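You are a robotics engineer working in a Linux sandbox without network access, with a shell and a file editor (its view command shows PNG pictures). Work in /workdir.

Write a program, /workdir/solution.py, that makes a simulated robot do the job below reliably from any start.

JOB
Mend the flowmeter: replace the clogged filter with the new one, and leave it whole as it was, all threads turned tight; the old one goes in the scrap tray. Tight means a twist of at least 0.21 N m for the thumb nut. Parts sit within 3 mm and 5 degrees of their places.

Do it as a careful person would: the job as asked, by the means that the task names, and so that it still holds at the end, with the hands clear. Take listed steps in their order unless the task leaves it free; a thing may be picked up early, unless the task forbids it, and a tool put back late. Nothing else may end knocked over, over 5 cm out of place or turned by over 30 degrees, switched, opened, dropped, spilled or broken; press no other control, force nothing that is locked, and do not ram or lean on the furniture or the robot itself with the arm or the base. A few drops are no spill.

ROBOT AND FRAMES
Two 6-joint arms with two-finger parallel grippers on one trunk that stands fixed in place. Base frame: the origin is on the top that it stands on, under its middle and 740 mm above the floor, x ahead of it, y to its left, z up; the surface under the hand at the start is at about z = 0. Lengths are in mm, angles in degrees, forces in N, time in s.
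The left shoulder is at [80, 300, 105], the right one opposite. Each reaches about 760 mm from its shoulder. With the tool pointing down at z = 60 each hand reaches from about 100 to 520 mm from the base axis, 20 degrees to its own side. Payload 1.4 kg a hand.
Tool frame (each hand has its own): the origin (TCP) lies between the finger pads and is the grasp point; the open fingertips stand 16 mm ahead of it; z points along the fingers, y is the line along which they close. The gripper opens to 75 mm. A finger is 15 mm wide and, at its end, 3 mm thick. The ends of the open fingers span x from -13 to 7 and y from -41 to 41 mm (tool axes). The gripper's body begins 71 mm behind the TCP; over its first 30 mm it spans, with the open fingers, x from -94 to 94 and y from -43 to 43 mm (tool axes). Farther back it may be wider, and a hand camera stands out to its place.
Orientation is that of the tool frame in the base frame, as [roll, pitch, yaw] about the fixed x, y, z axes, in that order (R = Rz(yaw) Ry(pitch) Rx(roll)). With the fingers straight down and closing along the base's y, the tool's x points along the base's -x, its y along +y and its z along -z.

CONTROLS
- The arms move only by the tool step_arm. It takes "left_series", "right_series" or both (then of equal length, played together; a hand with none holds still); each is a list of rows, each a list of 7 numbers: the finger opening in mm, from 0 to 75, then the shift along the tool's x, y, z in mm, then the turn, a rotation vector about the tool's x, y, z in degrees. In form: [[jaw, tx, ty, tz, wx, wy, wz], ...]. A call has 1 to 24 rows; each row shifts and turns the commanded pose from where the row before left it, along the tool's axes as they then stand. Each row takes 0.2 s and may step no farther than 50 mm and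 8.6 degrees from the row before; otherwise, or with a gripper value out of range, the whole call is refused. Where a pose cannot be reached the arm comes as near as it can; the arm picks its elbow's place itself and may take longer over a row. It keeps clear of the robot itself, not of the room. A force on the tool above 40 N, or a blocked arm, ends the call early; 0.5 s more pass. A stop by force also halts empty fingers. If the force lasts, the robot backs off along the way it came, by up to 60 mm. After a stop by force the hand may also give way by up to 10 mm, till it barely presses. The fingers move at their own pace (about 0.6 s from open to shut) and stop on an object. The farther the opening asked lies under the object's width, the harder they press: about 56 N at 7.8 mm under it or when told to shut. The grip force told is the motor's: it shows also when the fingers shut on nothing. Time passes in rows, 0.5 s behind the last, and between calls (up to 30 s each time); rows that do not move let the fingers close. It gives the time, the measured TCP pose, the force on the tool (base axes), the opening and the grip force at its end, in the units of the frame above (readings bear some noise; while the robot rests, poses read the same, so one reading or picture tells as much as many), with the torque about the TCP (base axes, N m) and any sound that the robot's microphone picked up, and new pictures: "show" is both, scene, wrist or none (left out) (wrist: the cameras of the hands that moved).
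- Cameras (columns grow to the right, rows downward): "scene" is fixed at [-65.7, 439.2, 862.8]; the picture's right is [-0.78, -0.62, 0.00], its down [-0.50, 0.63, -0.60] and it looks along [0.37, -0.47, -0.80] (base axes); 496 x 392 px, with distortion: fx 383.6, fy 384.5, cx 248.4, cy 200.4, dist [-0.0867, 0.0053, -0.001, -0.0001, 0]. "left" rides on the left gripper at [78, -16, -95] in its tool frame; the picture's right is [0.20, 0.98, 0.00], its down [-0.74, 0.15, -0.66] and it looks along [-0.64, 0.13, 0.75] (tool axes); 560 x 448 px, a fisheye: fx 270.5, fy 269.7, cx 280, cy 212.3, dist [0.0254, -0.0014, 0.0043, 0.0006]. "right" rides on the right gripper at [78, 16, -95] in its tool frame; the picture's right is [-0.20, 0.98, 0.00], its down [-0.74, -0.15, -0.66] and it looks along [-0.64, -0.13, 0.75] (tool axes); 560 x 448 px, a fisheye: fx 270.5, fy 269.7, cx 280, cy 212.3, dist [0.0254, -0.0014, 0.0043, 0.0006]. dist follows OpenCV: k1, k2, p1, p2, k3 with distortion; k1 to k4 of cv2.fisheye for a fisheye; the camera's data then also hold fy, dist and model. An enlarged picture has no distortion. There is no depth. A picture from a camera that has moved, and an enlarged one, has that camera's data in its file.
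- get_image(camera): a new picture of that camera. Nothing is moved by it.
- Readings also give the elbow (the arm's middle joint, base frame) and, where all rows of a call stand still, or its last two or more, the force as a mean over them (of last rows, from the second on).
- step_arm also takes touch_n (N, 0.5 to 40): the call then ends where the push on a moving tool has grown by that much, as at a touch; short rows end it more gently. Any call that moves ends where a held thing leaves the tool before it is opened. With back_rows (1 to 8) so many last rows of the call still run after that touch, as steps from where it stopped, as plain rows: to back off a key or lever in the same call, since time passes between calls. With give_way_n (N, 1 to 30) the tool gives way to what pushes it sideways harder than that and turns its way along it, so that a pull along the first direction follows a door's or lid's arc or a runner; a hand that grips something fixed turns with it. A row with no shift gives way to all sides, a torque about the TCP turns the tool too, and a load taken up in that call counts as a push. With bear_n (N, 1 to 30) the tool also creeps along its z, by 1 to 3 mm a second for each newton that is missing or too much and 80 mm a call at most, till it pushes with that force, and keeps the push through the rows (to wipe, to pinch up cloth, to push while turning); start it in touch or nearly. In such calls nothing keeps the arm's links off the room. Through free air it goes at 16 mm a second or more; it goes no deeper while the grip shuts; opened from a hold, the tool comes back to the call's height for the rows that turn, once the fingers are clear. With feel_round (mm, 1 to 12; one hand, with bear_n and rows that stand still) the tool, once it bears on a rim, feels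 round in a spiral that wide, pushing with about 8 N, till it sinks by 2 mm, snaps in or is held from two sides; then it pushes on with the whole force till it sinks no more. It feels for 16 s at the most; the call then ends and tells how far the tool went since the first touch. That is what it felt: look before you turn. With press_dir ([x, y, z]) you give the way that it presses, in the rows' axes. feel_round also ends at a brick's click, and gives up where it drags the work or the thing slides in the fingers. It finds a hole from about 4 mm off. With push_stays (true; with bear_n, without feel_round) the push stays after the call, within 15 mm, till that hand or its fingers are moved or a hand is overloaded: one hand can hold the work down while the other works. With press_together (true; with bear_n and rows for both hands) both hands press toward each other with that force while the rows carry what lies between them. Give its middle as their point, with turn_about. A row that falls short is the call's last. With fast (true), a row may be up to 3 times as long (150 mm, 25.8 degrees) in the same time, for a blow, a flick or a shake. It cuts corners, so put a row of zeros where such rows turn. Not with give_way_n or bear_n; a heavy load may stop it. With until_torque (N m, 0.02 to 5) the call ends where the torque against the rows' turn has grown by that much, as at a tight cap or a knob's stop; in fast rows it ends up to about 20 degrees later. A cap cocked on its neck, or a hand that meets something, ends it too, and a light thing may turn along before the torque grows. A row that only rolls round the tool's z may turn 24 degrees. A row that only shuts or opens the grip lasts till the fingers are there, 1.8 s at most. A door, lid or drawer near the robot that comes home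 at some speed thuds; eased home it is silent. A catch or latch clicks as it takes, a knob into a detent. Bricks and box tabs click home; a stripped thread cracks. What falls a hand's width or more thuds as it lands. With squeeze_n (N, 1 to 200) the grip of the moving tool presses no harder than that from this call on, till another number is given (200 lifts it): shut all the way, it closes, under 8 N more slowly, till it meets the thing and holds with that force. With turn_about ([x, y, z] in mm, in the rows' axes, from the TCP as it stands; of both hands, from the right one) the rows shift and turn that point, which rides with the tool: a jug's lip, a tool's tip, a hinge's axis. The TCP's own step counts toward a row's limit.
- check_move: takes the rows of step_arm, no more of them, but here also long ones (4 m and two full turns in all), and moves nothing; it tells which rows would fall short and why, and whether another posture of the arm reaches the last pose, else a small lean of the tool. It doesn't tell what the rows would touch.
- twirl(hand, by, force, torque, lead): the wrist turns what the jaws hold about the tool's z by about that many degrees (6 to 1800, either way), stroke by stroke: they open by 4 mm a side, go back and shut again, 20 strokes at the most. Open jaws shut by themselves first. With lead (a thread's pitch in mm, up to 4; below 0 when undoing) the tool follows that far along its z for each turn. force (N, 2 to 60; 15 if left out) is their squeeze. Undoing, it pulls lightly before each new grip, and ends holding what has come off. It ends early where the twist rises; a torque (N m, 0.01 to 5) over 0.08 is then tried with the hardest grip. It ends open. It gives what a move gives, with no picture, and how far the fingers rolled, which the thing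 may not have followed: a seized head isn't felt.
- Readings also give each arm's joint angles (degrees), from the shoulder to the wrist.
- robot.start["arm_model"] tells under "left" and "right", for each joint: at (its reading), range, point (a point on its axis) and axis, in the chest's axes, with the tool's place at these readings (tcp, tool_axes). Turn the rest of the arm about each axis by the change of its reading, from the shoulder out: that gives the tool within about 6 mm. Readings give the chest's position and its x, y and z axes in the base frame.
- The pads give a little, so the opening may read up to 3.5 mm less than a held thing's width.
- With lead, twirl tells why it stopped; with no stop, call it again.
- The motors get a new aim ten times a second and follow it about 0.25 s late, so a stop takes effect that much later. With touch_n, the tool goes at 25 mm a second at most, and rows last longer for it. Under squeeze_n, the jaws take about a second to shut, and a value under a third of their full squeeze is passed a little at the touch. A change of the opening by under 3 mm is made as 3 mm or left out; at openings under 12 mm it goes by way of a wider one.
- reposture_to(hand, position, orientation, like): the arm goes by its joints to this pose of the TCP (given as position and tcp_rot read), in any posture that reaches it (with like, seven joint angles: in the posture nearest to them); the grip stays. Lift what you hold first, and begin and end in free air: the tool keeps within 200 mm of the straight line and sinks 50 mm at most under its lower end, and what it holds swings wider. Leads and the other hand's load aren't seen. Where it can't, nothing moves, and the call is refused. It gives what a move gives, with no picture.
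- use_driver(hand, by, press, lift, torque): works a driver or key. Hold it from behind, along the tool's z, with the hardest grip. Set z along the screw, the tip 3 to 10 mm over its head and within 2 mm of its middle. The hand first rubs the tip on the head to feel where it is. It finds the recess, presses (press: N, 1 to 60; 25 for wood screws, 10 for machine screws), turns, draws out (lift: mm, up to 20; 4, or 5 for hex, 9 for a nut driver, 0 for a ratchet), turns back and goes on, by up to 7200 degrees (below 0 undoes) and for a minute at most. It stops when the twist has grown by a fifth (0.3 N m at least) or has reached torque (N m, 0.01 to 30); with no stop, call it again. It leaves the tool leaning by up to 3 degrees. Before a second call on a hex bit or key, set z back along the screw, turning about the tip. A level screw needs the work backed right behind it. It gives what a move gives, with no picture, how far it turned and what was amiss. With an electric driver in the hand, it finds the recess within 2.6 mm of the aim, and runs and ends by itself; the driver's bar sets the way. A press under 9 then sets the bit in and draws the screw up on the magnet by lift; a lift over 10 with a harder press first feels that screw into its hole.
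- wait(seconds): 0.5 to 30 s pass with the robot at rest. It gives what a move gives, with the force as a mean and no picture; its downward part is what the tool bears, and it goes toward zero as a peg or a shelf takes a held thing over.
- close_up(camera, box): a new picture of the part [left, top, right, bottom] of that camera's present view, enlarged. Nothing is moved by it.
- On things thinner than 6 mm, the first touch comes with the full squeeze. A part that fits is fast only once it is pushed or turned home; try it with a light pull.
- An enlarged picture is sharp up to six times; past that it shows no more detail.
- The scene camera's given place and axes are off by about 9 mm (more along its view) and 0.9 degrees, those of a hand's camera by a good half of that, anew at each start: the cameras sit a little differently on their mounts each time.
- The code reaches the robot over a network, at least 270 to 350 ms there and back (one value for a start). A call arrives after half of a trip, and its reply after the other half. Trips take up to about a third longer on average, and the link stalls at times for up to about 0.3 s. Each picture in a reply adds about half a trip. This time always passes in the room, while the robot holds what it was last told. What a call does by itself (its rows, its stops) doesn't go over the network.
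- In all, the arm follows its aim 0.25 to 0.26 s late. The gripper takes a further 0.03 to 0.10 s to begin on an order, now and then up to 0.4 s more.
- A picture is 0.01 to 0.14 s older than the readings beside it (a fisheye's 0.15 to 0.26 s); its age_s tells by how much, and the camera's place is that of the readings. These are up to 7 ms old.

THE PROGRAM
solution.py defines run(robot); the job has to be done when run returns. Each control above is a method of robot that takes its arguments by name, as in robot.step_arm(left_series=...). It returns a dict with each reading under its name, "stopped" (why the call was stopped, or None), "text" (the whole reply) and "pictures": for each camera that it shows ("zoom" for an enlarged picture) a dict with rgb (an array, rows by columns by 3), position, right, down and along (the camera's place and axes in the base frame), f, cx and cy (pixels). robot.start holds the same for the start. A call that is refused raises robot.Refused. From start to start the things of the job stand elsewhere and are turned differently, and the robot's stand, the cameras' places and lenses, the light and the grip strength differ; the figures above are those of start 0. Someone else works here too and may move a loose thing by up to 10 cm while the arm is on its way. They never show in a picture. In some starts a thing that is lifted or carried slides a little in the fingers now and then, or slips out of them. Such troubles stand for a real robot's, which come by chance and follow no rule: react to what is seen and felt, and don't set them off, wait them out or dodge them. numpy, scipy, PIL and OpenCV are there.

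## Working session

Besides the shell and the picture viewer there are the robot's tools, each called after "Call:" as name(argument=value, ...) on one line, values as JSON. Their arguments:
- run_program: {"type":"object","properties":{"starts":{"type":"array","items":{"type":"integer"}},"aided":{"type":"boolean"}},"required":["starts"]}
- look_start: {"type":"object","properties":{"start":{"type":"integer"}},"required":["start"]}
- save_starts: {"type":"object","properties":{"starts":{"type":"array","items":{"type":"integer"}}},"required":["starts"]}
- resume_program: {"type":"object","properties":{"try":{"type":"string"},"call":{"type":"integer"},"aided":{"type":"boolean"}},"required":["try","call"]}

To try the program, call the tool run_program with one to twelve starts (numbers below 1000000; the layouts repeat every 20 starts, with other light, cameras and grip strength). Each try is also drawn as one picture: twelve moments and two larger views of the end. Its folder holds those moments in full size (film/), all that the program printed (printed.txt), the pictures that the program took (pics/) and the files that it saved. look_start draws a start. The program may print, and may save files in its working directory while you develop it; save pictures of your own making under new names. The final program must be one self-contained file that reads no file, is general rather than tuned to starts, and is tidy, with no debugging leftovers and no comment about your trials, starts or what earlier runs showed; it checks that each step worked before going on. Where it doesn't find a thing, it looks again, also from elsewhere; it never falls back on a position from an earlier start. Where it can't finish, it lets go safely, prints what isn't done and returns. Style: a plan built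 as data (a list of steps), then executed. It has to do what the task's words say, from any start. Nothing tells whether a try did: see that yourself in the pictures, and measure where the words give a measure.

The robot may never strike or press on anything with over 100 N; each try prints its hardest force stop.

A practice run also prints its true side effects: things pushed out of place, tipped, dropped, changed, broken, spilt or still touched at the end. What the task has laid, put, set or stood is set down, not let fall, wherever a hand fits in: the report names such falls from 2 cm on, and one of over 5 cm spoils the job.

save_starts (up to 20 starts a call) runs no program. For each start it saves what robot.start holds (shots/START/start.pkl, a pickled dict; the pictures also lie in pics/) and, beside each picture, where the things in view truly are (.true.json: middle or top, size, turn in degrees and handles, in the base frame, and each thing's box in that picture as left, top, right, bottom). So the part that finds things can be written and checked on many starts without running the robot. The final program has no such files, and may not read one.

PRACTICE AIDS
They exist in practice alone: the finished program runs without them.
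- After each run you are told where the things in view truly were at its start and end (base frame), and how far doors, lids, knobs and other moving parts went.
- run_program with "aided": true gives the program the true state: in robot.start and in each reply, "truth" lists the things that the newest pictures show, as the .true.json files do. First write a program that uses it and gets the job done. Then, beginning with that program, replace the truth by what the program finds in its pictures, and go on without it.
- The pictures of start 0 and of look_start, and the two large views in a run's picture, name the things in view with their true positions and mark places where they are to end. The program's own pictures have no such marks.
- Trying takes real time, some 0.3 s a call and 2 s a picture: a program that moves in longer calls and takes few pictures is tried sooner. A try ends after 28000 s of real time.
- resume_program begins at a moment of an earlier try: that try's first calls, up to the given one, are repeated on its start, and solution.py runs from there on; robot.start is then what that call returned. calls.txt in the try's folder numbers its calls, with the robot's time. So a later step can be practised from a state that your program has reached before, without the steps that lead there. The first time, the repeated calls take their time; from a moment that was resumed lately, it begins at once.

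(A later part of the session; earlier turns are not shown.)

```bash
cd /workdir; wc -l src/*.py dev/w.py; cat src/1_geometry.py src/2_vision.py
```

```text
  158 src/1_geometry.py
  351 src/2_vision.py
   92 src/3_models.py
  193 src/4_hand.py
  264 src/5_place.py
  243 src/6_job.py
   50 src/7_plan.py
   99 dev/w.py
 1450 total
"""Replaces the clogged filter of the flowmeter.

Lengths are in mm and angles in degrees, except in twists, whose turns are in radians. Poses are
4 x 4 matrices. The world frame stands on the table under the middle of the meter, with x toward
the outlet. Things are found by fitting the outlines of simple solids to the pictures; the same
fits calibrate each arm against the meter. PLAN, at the end, lists the steps.
"""
from dataclasses import dataclass, field, replace
from functools import cache

import cv2
import numpy as np
from scipy.ndimage import binary_closing, distance_transform_edt, gaussian_filter1d
from scipy.spatial import ConvexHull
from scipy.spatial.transform import Rotation


class Failed(Exception):
    """A step could not be done."""


class Lost(Failed):
    """The held part has left the fingers."""


# ---------------------------------------------------------------- geometry

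def turn(vector):
    return cv2.Rodrigues(np.asarray(vector, float))[0]


def rx(angle):
    return turn([np.radians(angle), 0, 0])


def ry(angle):
    return turn([0, np.radians(angle), 0])


def rz(angle):
    return turn([0, 0, np.radians(angle)])


def frame(position=(0, 0, 0), axes=np.eye(3)):
    pose = np.eye(4)
    pose[:3, :3], pose[:3, 3] = axes, position
    return pose


def inverse(pose):
    return frame(-pose[:3, :3].T @ pose[:3, 3], pose[:3, :3].T)


def apply(pose, points):
    return np.asarray(points, float) @ pose[:3, :3].T + pose[:3, 3]


def raised(pose, height):
    return frame([0, 0, height]) @ pose


def twist(vector):
    return frame(vector[:3], turn(vector[3:]))


def untwist(pose):
    return np.r_[pose[:3, 3], Rotation.from_matrix(pose[:3, :3]).as_rotvec()]


def length(vector):
    return np.linalg.norm(vector, axis=-1)


def unit(vector):
    return vector / np.maximum(length(vector), 1e-9)[..., None]


def bearing(vector):
    return np.degrees(np.arctan2(vector[1], vector[0]))


def polar(radius, angle):
    return radius * rz(angle)[:2, 0]


def wrapped(angle, period=360):
    return (angle + period / 2) % period - period / 2


def lean(pose):
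    """The angle between a pose's z axis and the vertical."""
    return np.degrees(np.arccos(np.clip(pose[2, 2], -1, 1)))


def level(pose):
    """The pose stood upright."""
    return frame(pose[:3, 3], rz(bearing(pose[:, 0])))


def spread(mm, degrees):
    """The information matrix of a twist that is known to these standard deviations."""
    return np.diag(np.r_[np.broadcast_to(mm, 3), np.radians(np.broadcast_to(degrees, 3))] ** -2.0)


def line(start, end, step=10):
    """Poses along the straight way from one pose to another, the first left out."""
    shift, swing = end[:3, 3] - start[:3, 3], untwist(inverse(start) @ end)[3:]
    count = int(max(length(shift) / step, np.degrees(length(swing)) / 8)) + 1
    return [frame(start[:3, 3] + shift * s, start[:3, :3] @ turn(swing * s)) for s in np.arange(1, count + 1) / count]


def reach_pose(tips, heading, tilt):
    """The tool with its fingertips at a point, tilted from straight down toward a heading."""
    axes = rz(heading) @ ry(180 - tilt)
    return frame(np.asarray(tips, float) - axes @ FINGERTIPS, axes)


# ---------------------------------------------------------------- the arms' build

FINGERTIPS = np.array([1.5, 0, 16])
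HAND_CAMERA = np.array([78, 0, -95])
FOOT = {"left": np.array([60, 300, 105.0]), "right": np.array([60, -300, 105.0])}
JOINT_LOW = np.array([-148, -88, 25, -88, -88, -118.0])
JOINT_HIGH = np.array([148, 118, 175, 88, 88, 118.0])
UPPER_ARM, FOREARM = 264, np.array([-60, 0, 245])
SHOULDER, WRIST, HAND = 20, 74, np.array([44, 0, 166.3])


def forward(joints):
    """The tool's pose, from the foot of the arm."""
    axes = rz(joints[0])
    position = axes[:, 0] * SHOULDER
    for angle, link in zip(joints[1:4], ([0, 0, UPPER_ARM], FOREARM, [0, 0, WRIST])):
        axes = axes @ ry(angle)
        position = position + axes @ link
    axes = axes @ rx(joints[4]) @ rz(joints[5])
    return frame(position + axes @ HAND, axes)


def backward(pose):
    """The joint angles for a tool pose from the foot of the arm, or None if it is too far."""
    wrist = apply(pose, -HAND)
    swing = bearing(wrist)
    axes = rz(-swing) @ pose[:3, :3]
    yaw = np.degrees(np.arcsin(np.clip(-axes[1, 2], -1, 1)))
    pitch = np.degrees(np.arctan2(axes[0, 2], axes[2, 2])) % 360
    roll = bearing((ry(pitch) @ rx(yaw)).T @ axes[:, 0])
    x, _, z = rz(-swing) @ wrist - ry(pitch)[:, 2] * WRIST - [SHOULDER, 0, 0]
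    forearm = length(FOREARM)
    cosine = (x * x + z * z - UPPER_ARM ** 2 - forearm ** 2) / (2 * UPPER_ARM * forearm)
    if abs(cosine) > 1:
        return None
    bend = np.arccos(cosine)
    shoulder = bearing([z, x]) - bearing([UPPER_ARM + forearm * cosine, forearm * np.sin(bend)])
    elbow = np.degrees(bend) + bearing([FOREARM[2], -FOREARM[0]])
    return np.array([swing, shoulder, elbow, pitch - shoulder - elbow, yaw, roll])


# ---------------------------------------------------------------- pictures and solids

GREEN, BLUE, METAL, BRASS, YELLOW, TEAL, BLACK, RED, DIRT, UNKNOWN = range(10)
PAINTS = np.array([[100, 165, 130], [80, 130, 200], [185, 182, 186], [185, 155, 70], [225, 195, 65],
                   [45, 115, 115], [52, 52, 50], [170, 62, 52], [100, 82, 60], [128, 128, 128]], float)
HUES = np.array([GREEN, BLUE, METAL, YELLOW, YELLOW, TEAL, DIRT, RED, DIRT, UNKNOWN])  # what each paint passes for
DARK = (BLACK, DIRT)
SHADED = 16  # added to the paint of a wall that is darker than the top beside it


def tint(rgb):
    """Red and blue against green, and brightness, on a log scale."""
    log = np.log(rgb + 14.0)
    return np.stack([log[..., 0] - log[..., 1], log[..., 2] - log[..., 1], log.mean(-1)], -1)


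class Picture:
    def __init__(self, data):
        self.rgb = np.asarray(data["rgb"], np.float32)
        self.size = np.array(self.rgb.shape[1::-1])
        self.focal = np.array([data["f"], data.get("fy", data["f"])])
        self.middle = np.array([data["cx"], data["cy"]]) - 0.5
        self.fisheye = data.get("model") == "fisheye"
        self.dist = np.asarray(data.get("dist", np.zeros(5)), float)
        u, _, v = np.linalg.svd(np.array([data["right"], data["down"], data["along"]]).T)
        self.pose = frame(data["position"], u @ v)

    def project(self, points):
        """The pixels of points in the camera's frame."""
        k = self.dist
        if self.fisheye:
            radius = np.maximum(length(points[..., :2]), 1e-9)
            angle = np.arctan2(radius, points[..., 2])
            bent = angle * np.polyval(np.r_[k[3::-1], 1], np.minimum(angle ** 2, 2))
            plane = points[..., :2] * (bent / radius)[..., None]
        else:
            plane = points[..., :2] / np.maximum(points[..., 2:], 1e-3)
            square = np.minimum((plane ** 2).sum(-1, keepdims=True), 2)
            skew = k[[3, 2]]
            plane = plane * (np.polyval([k[4], k[1], k[0], 1], square) + 2 * (plane @ skew)[..., None]) + square * skew
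        return plane * self.focal + self.middle

    def rays(self, pixels):
        """The directions of pixels in the camera's frame."""
        guess = (np.asarray(pixels, float) - self.middle) / self.focal
        for _ in range(6):
            angle = np.maximum(length(guess), 1e-9)[..., None]
            sides = [guess * np.sin(angle) / angle, np.cos(angle)] if self.fisheye else [guess, np.ones_like(angle)]
            rays = np.concatenate(sides, -1)
            guess = guess + 0.9 * np.clip((pixels - self.project(rays)) / self.focal, -0.3, 0.3)
        return unit(rays)

    def shows(self, pixels, border=3):
        inside = ((pixels > border) & (pixels < self.size - 1 - border)).all(-1)
        return inside & (length((pixels - self.middle) / self.focal) < 1.04) if self.fisheye else inside

    def colours(self, pixels):
        """The colours at a two-dimensional array of pixels."""
        return cv2.remap(self.rgb, pixels.astype(np.float32), None, cv2.INTER_LINEAR, borderMode=cv2.BORDER_REPLICATE)

    def hues(self, points):
        """The hue that shows at each of a two-dimensional array of points in the camera's frame."""
        pixels = self.project(points)
        red, blue, light = np.moveaxis(tint(self.colours(pixels)), -1, 0)
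        hue, colour, bright = np.degrees(np.arctan2(blue, red)) % 360, np.hypot(red, blue), light > 4.3
        grey = colour < np.where(bright, 0.14, 0.22)
        rules = [(~self.shows(pixels) | (points[..., 2] < 0.3 * length(points)), UNKNOWN),
                 (grey & bright, METAL), (grey, DIRT), ((hue < 20) | (hue > 328), RED), (hue < 95, UNKNOWN),
                 (hue < 165, BLUE), ((hue < 192) & (colour > 0.5), TEAL), (hue < 250, GREEN),
                 ((hue < 296) & bright & (colour > 0.3), YELLOW)]
        return np.select(*zip(*rules), DIRT)


@dataclass
class Round:
    """An upright cylinder."""
    radius: float
    bottom: float
    top: float
    paint: int
    at: np.ndarray = field(default_factory=lambda: np.zeros(2))
    edges: bool = True
    shaded: bool = False

    @property
    def corners(self):
        return np.array([[*(self.at + polar(radius, angle)), z] for radius in (self.radius / 3, self.radius)
                         for angle in range(0, 360, 30) for z in (self.bottom, self.top)])

    def moved(self, pose):
        x, y, z = apply(pose, [*self.at, 0])
        return replace(self, at=np.array([x, y]), bottom=self.bottom + z, top=self.top + z)

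    def distance(self, points):
        beyond = np.stack([length(points[..., :2] - self.at) - self.radius, points[..., 2] - self.top])
        return np.where((beyond > 0).all(0), np.hypot(*beyond), beyond.max(0))

    def hit(self, eye, rays):
        """How far each ray goes to the surface, and whether it meets a wall there."""
        off = eye[:2] - self.at
        a, b = (rays[:, :2] ** 2).sum(1) + 1e-12, rays[:, :2] @ off
        square = b * b - a * (off @ off - self.radius ** 2)
        root = np.sqrt(np.maximum(square, 0))
        ends = (np.array([[self.bottom], [self.top]]) - eye[2]) / np.where(abs(rays[:, 2]) < 1e-9, 1e-9, rays[:, 2])
        wall, cap = (-b - root) / a, ends.min(0)
        enter, leave = np.maximum(wall, cap), np.minimum((root - b) / a, ends.max(0))
        return np.where((square > 0) & (enter < leave) & (enter > 0), enter, np.inf), wall > cap

    def outline(self, eye, spacing):
        """Points on the edges that face the eye, each with the edge's direction."""
        angles = np.linspace(0, 2 * np.pi, int(np.clip(2 * np.pi * self.radius / spacing, 12, 240)), endpoint=False)
        out = np.c_[np.cos(angles), np.sin(angles)]
        off, rows = eye[:2] - self.at, []
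        for z, open_end in ((self.bottom, eye[2] < self.bottom), (self.top, eye[2] > self.top)):
            rim = np.c_[self.at + self.radius * out, np.full(len(out), z), -out[:, 1], out[:, 0], 0 * angles]
            rows.extend(rim[(out @ off > self.radius) | open_end])
        if length(off) > self.radius:
            side = np.degrees(np.arccos(self.radius / length(off)))
            for angle in (bearing(off) - side, bearing(off) + side):
                foot = self.at + polar(self.radius, angle)
                rows.extend([*foot, z, 0, 0, 1] for z in np.arange(self.bottom + spacing / 2, self.top, spacing))
        return np.reshape(rows, (-1, 6))


class Block:
    """The convex hull of some corners."""

    def __init__(self, corners, paint, edges=True, shaded=False):
        self.corners, self.paint, self.edges, self.shaded = np.array(corners, float), paint, edges, shaded
        hull = ConvexHull(self.corners)
        self.faces, self.walls = hull.equations, hull.equations[:, 2] < 0.9
        self.links = np.array([(i, j, *np.delete(hull.simplices[i], k))
                               for i, around in enumerate(hull.neighbors) for k, j in enumerate(around) if i < j])

    def moved(self, pose):
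        return Block(apply(pose, self.corners), self.paint, self.edges, self.shaded)

    def distance(self, points):
        return (points @ self.faces[:, :3].T + self.faces[:, 3]).max(-1)

    def hit(self, eye, rays):
        slope = rays @ self.faces[:, :3].T
        depth = -(self.faces @ np.r_[eye, 1]) / np.where(abs(slope) < 1e-9, 1e-9, slope)
        entries = np.where(slope <= -1e-9, depth, -np.inf)
        enter, leave = entries.max(1), np.where(slope > -1e-9, depth, np.inf).min(1)
        return np.where((enter < leave) & (enter > 0), enter, np.inf), self.walls[entries.argmax(1)]

    def outline(self, eye, spacing):
        facing, rows = (self.faces @ np.r_[eye, 1] > 0) * (1 + (self.walls & self.shaded)), []
        for _, _, i, j in self.links[facing[self.links[:, 0]] != facing[self.links[:, 1]]]:
            edge = self.corners[j] - self.corners[i]
            steps = np.arange(spacing / 2, length(edge), spacing)
            rows.extend(np.c_[self.corners[i] + np.outer(steps, unit(edge)), np.tile(unit(edge), (len(steps), 1))])
        return np.reshape(rows, (-1, 6))


def cast(bodies, rays):
    """The depth and the paint that each ray meets among (solids, pose in the camera) pairs."""
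    depth, paint = np.full(len(rays), np.inf), np.full(len(rays), GREEN)
    for solids, pose in bodies:
        eye, local = inverse(pose)[:3, 3], rays @ pose[:3, :3]
        for solid in solids:
            reach, wall = solid.hit(eye, local)
            nearer = reach < depth
            depth[nearer], paint[nearer] = reach[nearer], solid.paint + SHADED * (wall[nearer] & solid.shaded)
    return depth, paint


# ---------------------------------------------------------------- fitting outlines

class Outline:
    """The places where a body at a pose should show a change of colour in a picture."""

    def __init__(self, picture, solids, pose, others):
        eye = inverse(pose)[:3, 3]
        spacing = 5 * max(length(eye), 60) / picture.focal[0]
        edges = [(solid.outline(eye, spacing), solid.paint) for solid in solids if solid.edges]
        rows = np.vstack([np.c_[edge, np.full(len(edge), paint)] for edge, paint in edges])
        seen = apply(pose, rows[:, :3])
        rows = rows[picture.shows(picture.project(seen), 5) & (seen[:, 2] > 5)]
        points, own = rows[:, :3], rows[:, 6]
        pixels = picture.project(apply(pose, points))
        along = unit(picture.project(apply(pose, points + 0.05 * rows[:, 3:6])) - pixels)
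        normals = along[:, ::-1] * [-1, 1]
        probes = pixels + np.array([-2.5, -0.4, 0, 0.4, 2.5])[:, None, None] * normals
        depth, paint = (a.reshape(5, -1) for a in cast([(solids, pose)] + others, picture.rays(probes.reshape(-1, 2))))
        keep = (depth[2] > length(apply(pose, points)) - 2.5) & (paint != UNKNOWN).all(0) & (paint[1] != paint[3])
        keep &= (paint[[1, 3]] % SHADED == own).any(0)
        for far, near, other in (paint[[0, 1, 3]], paint[[4, 3, 1]]):
            keep &= (far == near) | ((near == other + SHADED) & (far == BLUE))
        self.picture, self.pose = picture, pose
        self.points, self.pixels, self.normals = points[keep], pixels[keep], normals[keep]
        self.before, self.after = paint[1][keep], paint[3][keep]

    def scan(self, reach):
        """Across each edge: the offsets, the colours there, and how well their change fits."""
        offsets = np.arange(-reach - 4, reach + 4.01, 0.5)
        pixels = self.pixels[:, None] + offsets[:, None] * self.normals[:, None]
        along = (self.normals[:, ::-1] * [1, -1])[:, None]
        colours = np.mean([self.picture.colours(pixels + k * along) for k in (-1.5, -0.5, 0.5, 1.5)], 0)
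        before, after = self.before % SHADED, self.after % SHADED
        wanted = tint(PAINTS[after]) - tint(PAINTS[before])
        wanted[:, 2] *= np.isin(before, DARK) | np.isin(after, DARK)
        wanted[:, 2] += 0.45 * (before == after) * np.sign(self.before - self.after)
        change = 7.5 * gaussian_filter1d(tint(colours), 2.4, axis=1, order=1, mode="nearest")
        match = (change * wanted[:, None]).sum(-1) / (wanted ** 2).sum(-1)[:, None]
        stray = length((change - match[..., None] * wanted[:, None])[..., :2]) / length(wanted)[:, None]
        score = np.clip(match - 0.3 * stray, -0.15, 1) + 0.5 * np.tanh(length(change) / 0.3)
        return offsets, colours, score * self.picture.shows(pixels, 1)

    def errors(self, reach):
        """How many pixels off each edge is seen, and whether it is seen at all."""
        offsets, colours, score = self.scan(reach)
        score = score * ((score >= np.roll(score, 1, 1)) & (score >= np.roll(score, -1, 1)) & (abs(offsets) <= reach))
        best = np.argmax(score * np.exp(-(offsets / reach) ** 2), 1)
        rows = np.arange(len(best))
        window = colours[rows[:, None], np.clip(best[:, None] + np.arange(-6, 7), 0, len(offsets) - 1)]
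        first = window[:, :3].mean(1, keepdims=True)
        step = window[:, -3:].mean(1, keepdims=True) - first
        level = ((window - first) * step).sum(-1) / ((step ** 2).sum(-1) + 1e-6)
        return offsets[best] + 0.5 * (0.5 - np.clip(level[:, 2:-2], -0.2, 1.2)).sum(1), score[rows, best] > 0.25

    def best_shift(self, reach):
        """The shift in the picture that puts most of the outline on fitting edges."""
        offsets, _, score = self.scan(reach * 1.3)
        score = gaussian_filter1d(np.clip(score - 0.2, 0, 0.9), 2 + reach / 6, axis=1)
        shifts = np.mgrid[-reach:reach:41j, -reach:reach:41j].reshape(2, -1).T
        shifts = shifts[length(shifts) <= reach]
        index = np.round((shifts @ self.normals.T - offsets[0]) * 2).astype(int)
        votes = score[np.arange(len(score)), index].sum(1)
        return shifts[np.argmax(votes * (1 - 0.25 * (length(shifts) / reach) ** 2))]

    def slopes(self):
        """How each edge moves across itself with a twist of the body."""
        steps = np.diag([1e-2] * 3 + [1e-4] * 3)
        moved = [self.picture.project(apply(self.pose @ twist(step), self.points)) for step in steps]
        return ((np.array(moved) - self.pixels) * self.normals).sum(-1).T / steps.diagonal()


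@dataclass
class Fit:
    pose: np.ndarray
    information: np.ndarray = None
    share: float = 0.0  # of the outline that lies on edges of the picture
    count: int = 0

    @property
    def merit(self):
        return self.share * self.count


def fit(picture, solids, guess, others, known, search):
    """Fits a body's pose in the camera, starting from a guess that is up to `search` pixels off."""
    def refined(pose, reaches):
        for reach in reaches:
            outline = Outline(picture, solids, pose, others)
            if len(outline.points) < 12:
                return Fit(guess)
            (errors, seen), slopes = outline.errors(reach), outline.slopes()
            so_far, step = untwist(inverse(guess) @ pose), np.zeros(6)
            for width in reach / np.array([2, 3, 4, 4]):
                weights = seen / (1 + ((errors - slopes @ step) / width) ** 2) ** 2 / (1.2 if reach > 3 else 0.8) ** 2
                information = slopes.T @ (slopes * weights[:, None])
                step = np.linalg.solve(information + known, slopes.T @ (weights * errors) - known @ so_far)
            pose = pose @ twist(step)
        good = seen & (abs(errors - slopes @ step) < np.sqrt(max(picture.focal[0] / 270, 1)))
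        return Fit(pose, information, good.mean(), good.sum())

    starts, first = [guess], Outline(picture, solids, guess, others)
    if len(first.points) >= 12 and search > 6:
        middle = first.pixels.mean(0)
        rays = picture.rays(np.array([middle, middle + first.best_shift(search)]))
        starts.append(frame(axes=turn(np.cross(*rays))) @ guess)
    reaches = [reach for reach in (12, 8) if reach < 0.6 * search] + [5, 4, 3, 2.5]
    return max((refined(start, reaches) for start in starts), key=lambda found: found.merit)


# ---------------------------------------------------------------- searching the table

CELL = 5
GRID = np.mgrid[-650:651:CELL, -650:651:CELL].transpose(1, 2, 0).astype(float)
TABLE = np.pad(GRID, ((0, 0), (0, 0), (0, 1)))


def from_above(solids, places=GRID):
    """The height and the paint of what is uppermost at each place."""
    eye = 1e5
    rays = unit(np.c_[places.reshape(-1, 2), np.full(places.size // 2, -eye)])
    depth, paint = cast([(solids, frame([0, 0, -eye]))], rays)
    return np.maximum(eye + depth * rays[:, 2], 0).reshape(places.shape[:-1]), (paint % SHADED).reshape(places.shape[:-1])


def likely_poses(picture, view, solids, yaws, ground=(), allowed=True):
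    """The poses, best first, at which a standing body would show its colours amid those of the ground."""
    @cache
    def hues(height):
        return picture.hues(apply(view, np.dstack([GRID, floor + height])))

    def count(mask, seen):
        return cv2.filter2D(np.float32(seen), -1, np.float32(mask), borderType=cv2.BORDER_CONSTANT)

    floor, backdrop = from_above(ground)
    reach = int(max(length(solid.corners[:, :2]).max() for solid in solids) / CELL) + 5
    middle, scores = slice(len(GRID) // 2 - reach, len(GRID) // 2 + reach + 1), []
    for yaw in yaws:
        height, paint = from_above([solid.moved(frame(axes=rz(yaw))) for solid in solids], GRID[middle, middle])
        height = np.round(height / 12) * 12
        around = cv2.dilate(np.uint8(paint != GREEN), np.ones((7, 7))) & (paint == GREEN)
        score = count(around, (hues(0) == HUES[backdrop]) | (hues(height.max()) == HUES[backdrop])) / around.sum()
        for own in set(paint.ravel()) - {GREEN, UNKNOWN}:
            mask = paint == own
            score *= sum(count(mask & (height == z), hues(z) == HUES[own]) for z in set(height[mask])) / mask.sum()
        scores.append(score * allowed)
    best, poses = np.max(scores, 0), []
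    while best.max() > max(0.08, np.max(scores) / 3) and len(poses) < 3:
        cell = np.unravel_index(best.argmax(), best.shape)
        poses.append(frame([*GRID[cell], floor[cell]], rz(yaws[np.argmax([score[cell] for score in scores])])))
        best[length(GRID - GRID[cell]) < reach * CELL] = 0
    return poses


class Camera:
    """A camera that stands still."""

    def __init__(self, robot, name):
        self.robot, self.name = robot, name
        self.lens = Picture(robot.start["pictures"][name])
        self.mount = inverse(self.lens.pose)

    @property
    def view(self):
        """The world in the camera's frame."""
        return self.mount

    def riders(self, *but):
        """The bodies that move with the camera."""
        return []

    def picture(self, around=None, radius=0):
        """The whole view, or a close-up of a ball round a point of the world."""
        if around is None:
            return Picture(self.robot.get_image(camera=self.name)["pictures"][self.name])
        point = apply(self.view, around)
        half = np.clip(radius * self.lens.focal[0] / length(point), 30, 170)
        middle = np.clip(self.lens.project(point), half, self.lens.size - half)
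        return self.close_up([*(middle - half), *(middle + half)])

    def close_up(self, corners):
        return Picture(self.robot.close_up(camera=self.name, box=[int(v) for v in corners])["pictures"]["zoom"])
```

```bash
cd /workdir; cat src/3_models.py src/4_hand.py
```

```text
# ---------------------------------------------------------------- shapes of things

def box(xs, ys, zs):
    return [(x, y, z) for x in xs for y in ys for z in zs]


# Cross-sections of a finger from tip to root, with y counted from the face of its pad.
FINGER = np.array([[(7, 0, 16), (7, 2.72, 16), (-5.6, 2.45, 16), (-5.6, 0, 16)],
                   [(7.1, 0, -11.2), (7.1, 7.5, -11.2), (-28.8, 4.5, -11.2), (-28.8, 0.75, -11.2)],
                   [(7.3, 3, -54), (7.3, 25.1, -54), (-65.2, 15, -54), (-65.2, 1.9, -54)]])


def hand_solids(gap):
    fingers = [Block((FINGER[k:k + 2].reshape(-1, 3) + [0, gap / 2 + 0.16, 0]) * [1, side, 1], BLACK)
               for side in (-1, 1) for k in (0, 1)]
    return fingers + [Block(box((-94, 10), (-75, 75), (-52, -95)), UNKNOWN, edges=False)]


def hand_points(gap):
    """Points on the fingers, the gripper's body and its camera, for checking clearance."""
    sections = np.vstack([np.linspace(FINGER[0], FINGER[1], 7), np.linspace(FINGER[1], FINGER[2], 8)[1:]])
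    finger = np.linspace(sections, np.roll(sections, 1, 1), 4, endpoint=False).reshape(-1, 3) + [0, gap / 2, 0]
    body = box(np.linspace(-94, 10, 8), np.linspace(-43, 43, 7), [-71])
    camera = box(np.linspace(10, 70, 4), (-20, 0, 20), [-90]) + box((62, 78, 94), (-32, -11, 11, 32), (-80, -110))
    return np.vstack([finger, finger * [1, -1, 1], body, camera])


STUD_ANGLES = (0, 120, 240)
STUDS = [polar(68, angle) for angle in STUD_ANGLES]
DISC_TOP, LUG_TOP, STUD_TOP = 56, 62, 84.5
PITCH, THREAD_TOP = 1.25, 70
BODY = [Block([(sx * x, sy * y, z) for sx in (-1, 1) for sy in (-1, 1)
               for x, y, z in ((90.6, 90.6, 0), (95, 90.6, 4.4), (90.6, 95, 4.4),
                               (95, 90.6, 45.6), (90.6, 95, 45.6), (90.6, 90.6, 50))], BLUE),
        Round(89.85, 50, DISC_TOP, METAL, shaded=True),
        Block(box((-18, 18), (-122, 122), (0, 5)), UNKNOWN, edges=False),
        Block(box((90, 130), (-18, 18), (6, 44)), UNKNOWN, edges=False),
        Block(box((-95.5, -90), (-80, 80), (11, 36)), UNKNOWN, edges=False)]
BODY += [Round(4, DISC_TOP, STUD_TOP, UNKNOWN, stud, edges=False) for stud in STUDS]
NUT = [Round(14, 5, 15.8, BRASS), Round(9, 0, 5, BRASS)]
NOZZLE = [Round(29, 0, 74, METAL, shaded=True)] + [Round(14, 0, 6, METAL, stud, shaded=True) for stud in STUDS]
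NOZZLE += [Block(box((25, 60), (-11.2, 11.2), (0, 6)), METAL, shaded=True).moved(frame(axes=rz(angle)))
           for angle in STUD_ANGLES]
STRAIGHTENER = [Round(24, 4, 34, TEAL, shaded=True), Round(20.3, 30, 34.02, METAL)]
NEW_FILTER = [Round(24, 0.6, 27.2, YELLOW, shaded=True)]
OLD_FILTER = [Round(24, 22, 27.2, DIRT, shaded=True), Round(23.5, 0.6, 22, BLACK)]
TRAY_FLOOR = 4
TRAY = [Block(box((-78, 78), (-63, 63), (0, TRAY_FLOOR)), RED)]
TRAY += [Block(np.array(wall) * [side, side, 1], RED) for side in (-1, 1)
         for wall in (box((73, 78), (-63, 63), (0, 40)), box((-78, 78), (58, 63), (0, 40)))]
POSTS = [Round(42, 0, 150, UNKNOWN, foot[:2], edges=False) for foot in FOOT.values()]
POSTS += [Round(55, 0, 700, UNKNOWN, edges=False)]


@dataclass(eq=False)
class Part:
    """A thing on the table. Its frame lies under its middle; its first solid is the one to grip."""
    name: str
    solids: list
    pose: np.ndarray = None
    fixed: bool = False  # it sits fast in its place in the meter
    period: float = 0  # of its symmetry, if it is not round
    seat: tuple = None  # where it comes to rest when it is let down into the meter
    entry: float = 0  # the height over its seat from which it is guided
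    keep_yaw: bool = False
    grip_height: float = 0  # of the fingertips
    squeeze: float = 20

    def __post_init__(self):
        self.points = np.vstack([solid.corners for solid in self.solids])
        self.height, self.radius = self.points[:, 2].max(), length(self.points[:, :2]).max()

    @property
    def width(self):
        return 2 * self.solids[0].radius

    @property
    def over_seat(self):
        return length(self.pose[:2, 3] - self.seat[:2]) < 6

    def placed(self):
        return [solid.moved(self.pose) for solid in self.solids]

    def is_at(self, place, within=2.5):
        return length(self.pose[:2, 3] - place[:2]) < within and abs(self.pose[2, 3] - place[2]) < within


def clearance(points, solids):
    """The least distance of points (of each set of them, if there are several) from solids and the table."""
    return np.min([points[..., 2]] + [solid.distance(points) for solid in solids], 0).min(-1)


# ---------------------------------------------------------------- one arm

class Hand(Camera):
    """Moves one arm in the world frame and keeps learning how far its readings are off.

    The errors are the zero of each joint (6), a twist of the tool (6), a twist of the foot (6)
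    and the sag of three links. A Kalman filter updates them from each look at the meter.
    """

    def __init__(self, robot, side):
        super().__init__(robot, side)
        self.side, self.reply = side, robot.start
        self.anchor = frame(FOOT[side])
        self.errors = np.zeros(21)
        self.errors[[6, 8]] = -1.5
        self.doubt = np.diag(np.r_[np.radians([1, 1, 1.2, 3, 3, 2]), 1.2, 1, 1.5, np.radians([0.3, 0.3, 0.6]),
                                   18, 18, 8, np.radians([0.8, 0.8, 2.5, 0.3, 0.3, 0.3])] ** 2)
        self.mount = self.mount @ self.reading  # the tool in the camera's frame
        self.command = self.angles
        self.lag = np.zeros(6)  # of the joints behind their command
        self.jaw = 75
        self.held, self.hold, self.origin = None, None, None  # a part, its pose in the tool, and where it was taken
        self.calibrated = False

    def sense(self, name):
        return self.reply[f"{self.side}_{name}"]

    @property
    def reading(self):
        return frame(self.sense("position"), Rotation.from_euler("xyz", self.sense("tcp_rot"), True).as_matrix())

    @property
    def angles(self):
        return backward(frame(-FOOT[self.side]) @ self.reading)

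    @property
    def pose(self):
        return self.model(self.angles)

    @property
    def aim(self):
        """The pose that the tool would come to if nothing held it back."""
        return self.model(self.command - self.lag)

    @property
    def foot(self):
        return self.anchor @ twist(self.errors[12:18])

    @staticmethod
    def offsets(angles, errors):
        sag = errors[18:] * np.sin(np.radians(np.cumsum(angles[1:4])))
        return np.degrees(errors[:6] + np.r_[0, sag, 0, 0])

    def model(self, angles, errors=None):
        errors = self.errors if errors is None else errors
        return self.anchor @ twist(errors[12:18]) @ forward(angles + self.offsets(angles, errors)) @ twist(errors[6:12])

    def solve(self, pose):
        """The joint readings at which the tool truly has a pose."""
        angles = backward(inverse(self.foot) @ pose @ inverse(twist(self.errors[6:12])))
        return None if angles is None else angles - self.offsets(angles - np.degrees(self.errors[:6]), self.errors)

    def margin(self, pose):
        """How far a pose is from the joints' limits and from bringing the camera onto the arm."""
        angles = self.solve(pose)
        if angles is None:
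            return -99
        camera = rz(-angles[0]) @ apply(forward(angles), HAND_CAMERA)
        upper_arm = ry(-angles[1]) @ (camera - [SHOULDER, 0, 0])
        gaps = np.array([length(camera - [0, 0, min(camera[2], -30)]) - 95,
                         length(upper_arm - [0, 0, np.clip(upper_arm[2], 0, UPPER_ARM)]) - 68])
        return min(*(angles - JOINT_LOW), *(JOINT_HIGH - angles), *(gaps / 3))

    def heading_to(self, point):
        return bearing(np.asarray(point)[:2] - self.foot[:2, 3])

    def eased(self, pose):
        """The pose, leaned about the fingertips no more than the arm needs to reach it."""
        tips = apply(pose, FINGERTIPS)
        axis = np.r_[polar(1, self.heading_to(tips) - 90), 0]
        for angle in sorted(range(-40, 62, 2), key=abs):
            leaned = frame(tips, turn(axis * np.radians(angle))) @ frame(-tips) @ pose
            if self.margin(leaned) > 2:
                return leaned
        raise Failed(f"a pose is out of the {self.side} arm's reach")

    # -- motion

    def play(self, steps, learn=0.0, **options):
        """Runs (jaw, joint readings) rows. Returns why they were stopped, if they were."""
        for first in range(0, len(steps), 24):
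            jaws, angles = zip(*steps[first:first + 24])
            way = [forward(joints) for joints in (self.command, *(np.array(angles) + self.lag))]
            moves = [untwist(inverse(a) @ b) for a, b in zip(way, way[1:])]
            rows = [np.r_[jaw, move[:3], np.degrees(move[3:])].round(4).tolist() for jaw, move in zip(jaws, moves)]
            self.reply = self.robot.step_arm(**{f"{self.side}_series": rows}, **options)
            self.jaw, self.command = jaws[-1], angles[-1] + self.lag
            if self.reply["stopped"] or "out of reach" in self.reply["text"]:
                self.command, self.lag = self.angles, np.zeros(6)
                return self.reply["stopped"] or "out of reach"
        self.lag += learn * (self.command - self.angles - self.lag)
        return None

    def rows(self, poses, jaw, step=30, swing=7.5, start=None):
        """Rows through some poses, none longer than `step` mm and `swing` degrees."""
        steps, last = [], self.command - self.lag if start is None else start
        for pose in poses:
            angles = self.solve(pose)
            if angles is None:
                raise Failed(f"a pose is out of the {self.side} arm's reach")
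            way = [forward(between) for between in np.linspace(last, angles, 7)]
            pieces = np.array([untwist(inverse(a) @ b) for a, b in zip(way, way[1:])])
            count = int(6 * max(length(pieces[:, :3]).max() / step, np.degrees(length(pieces[:, 3:]).max()) / swing)) + 1
            steps += [(jaw, between) for between in np.linspace(last, angles, count + 1)[1:]]
            last = angles
        return steps

    def run(self, steps, learn=0.0, **options):
        stopped = self.play(steps, learn, **options)
        if self.held and self.sense("finger_gap") < self.held.width - 6:
            raise Lost(f"the {self.held.name} slipped from the fingers")
        if stopped:
            raise Failed(f"the {self.side} arm was stopped: {stopped}")

    def move(self, poses, step=30, learn=0.5):
        self.run(self.rows(poses, self.jaw, step), learn)

    def slide(self, pose, step=10, learn=0.0):
        self.move(line(self.aim, pose, step), step + 1, learn)

    def rise(self, height):
        self.move([self.eased(pose) for pose in line(self.aim, raised(self.aim, height), 15)], learn=0.7)

    def ease_down(self, pose):
        """Comes down onto a pose in short steps, learning on the way how friction holds the joints back."""
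        for height in (7, 3.5, 0):
            self.slide(raised(pose, height), learn=0.7)
        for _ in range(3):
            if length(self.pose[:2, 3] - pose[:2, 3]) > 0.8 or abs(self.pose[2, 3] - pose[2, 3]) > 1.5:
                self.slide(pose, learn=0.6)

    def grip(self, jaw, squeeze=200):
        self.run([(jaw, self.command - self.lag)], squeeze_n=squeeze)

    def synchronise(self):
        """Gives the arm an absolute command, so that later rows start from a known one."""
        pose = frame(FOOT[self.side]) @ forward(self.command)
        self.reply = self.robot.reposture_to(
            hand=self.side, position=pose[:3, 3].tolist(), like=self.sense("joint angles"),
            orientation=Rotation.from_matrix(pose[:3, :3]).as_euler("xyz", True).tolist())
        self.lag = self.command - self.angles

    # -- its camera

    @property
    def view(self):
        return self.mount @ inverse(self.pose)

    def riders(self, *but):
        load = [(self.held.solids, self.mount @ self.hold)] if self.held and self.held not in but else []
        return [(hand_solids(self.sense("finger_gap")), self.mount)] + load

    def calibrate_mount(self):
        """Finds the camera's true place on the gripper from the outline of the open fingers."""
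        picture = self.close_up([130, 110, 430, 370])
        fingers = hand_solids(self.sense("finger_gap"))
        rough = fit(picture, fingers, self.mount, [], spread(6, 3), 45)
        found = Fit(frame(rough.pose[:3, 3], self.mount[:3, :3]))
        for search in (12, 4):
            found = fit(picture, fingers, found.pose, [], spread(6, 0.3), search)
        if found.share > 0.6:
            self.mount = found.pose
        return found.share > 0.6

    def slopes(self, errors):
        """How the world, as the camera sees it, twists with each error."""
        angles = self.angles
        back = inverse(self.model(angles, errors))
        return np.stack([untwist(self.model(angles, errors + d) @ back) / -1e-5 for d in np.eye(21) * 1e-5], 1)

    def correct(self, found):
        """Takes in a fit of the meter."""
        trust = np.linalg.inv(np.linalg.inv(found.information / 4 + spread(100, 30)) + np.linalg.inv(spread(0.15, 0.05)))
        self.doubt[6:12, 6:12] += np.linalg.inv(spread(0.2, 0.04))
        known, errors = np.linalg.inv(self.doubt), self.errors.copy()
        for _ in range(3):
            slopes = self.slopes(errors)
            off = untwist(self.model(self.angles, errors) @ inverse(self.mount) @ found.pose)
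            self.doubt = np.linalg.inv(slopes.T @ trust @ slopes + known)
            errors += self.doubt @ (slopes.T @ trust @ off - known @ (errors - self.errors))
        self.errors = errors
```

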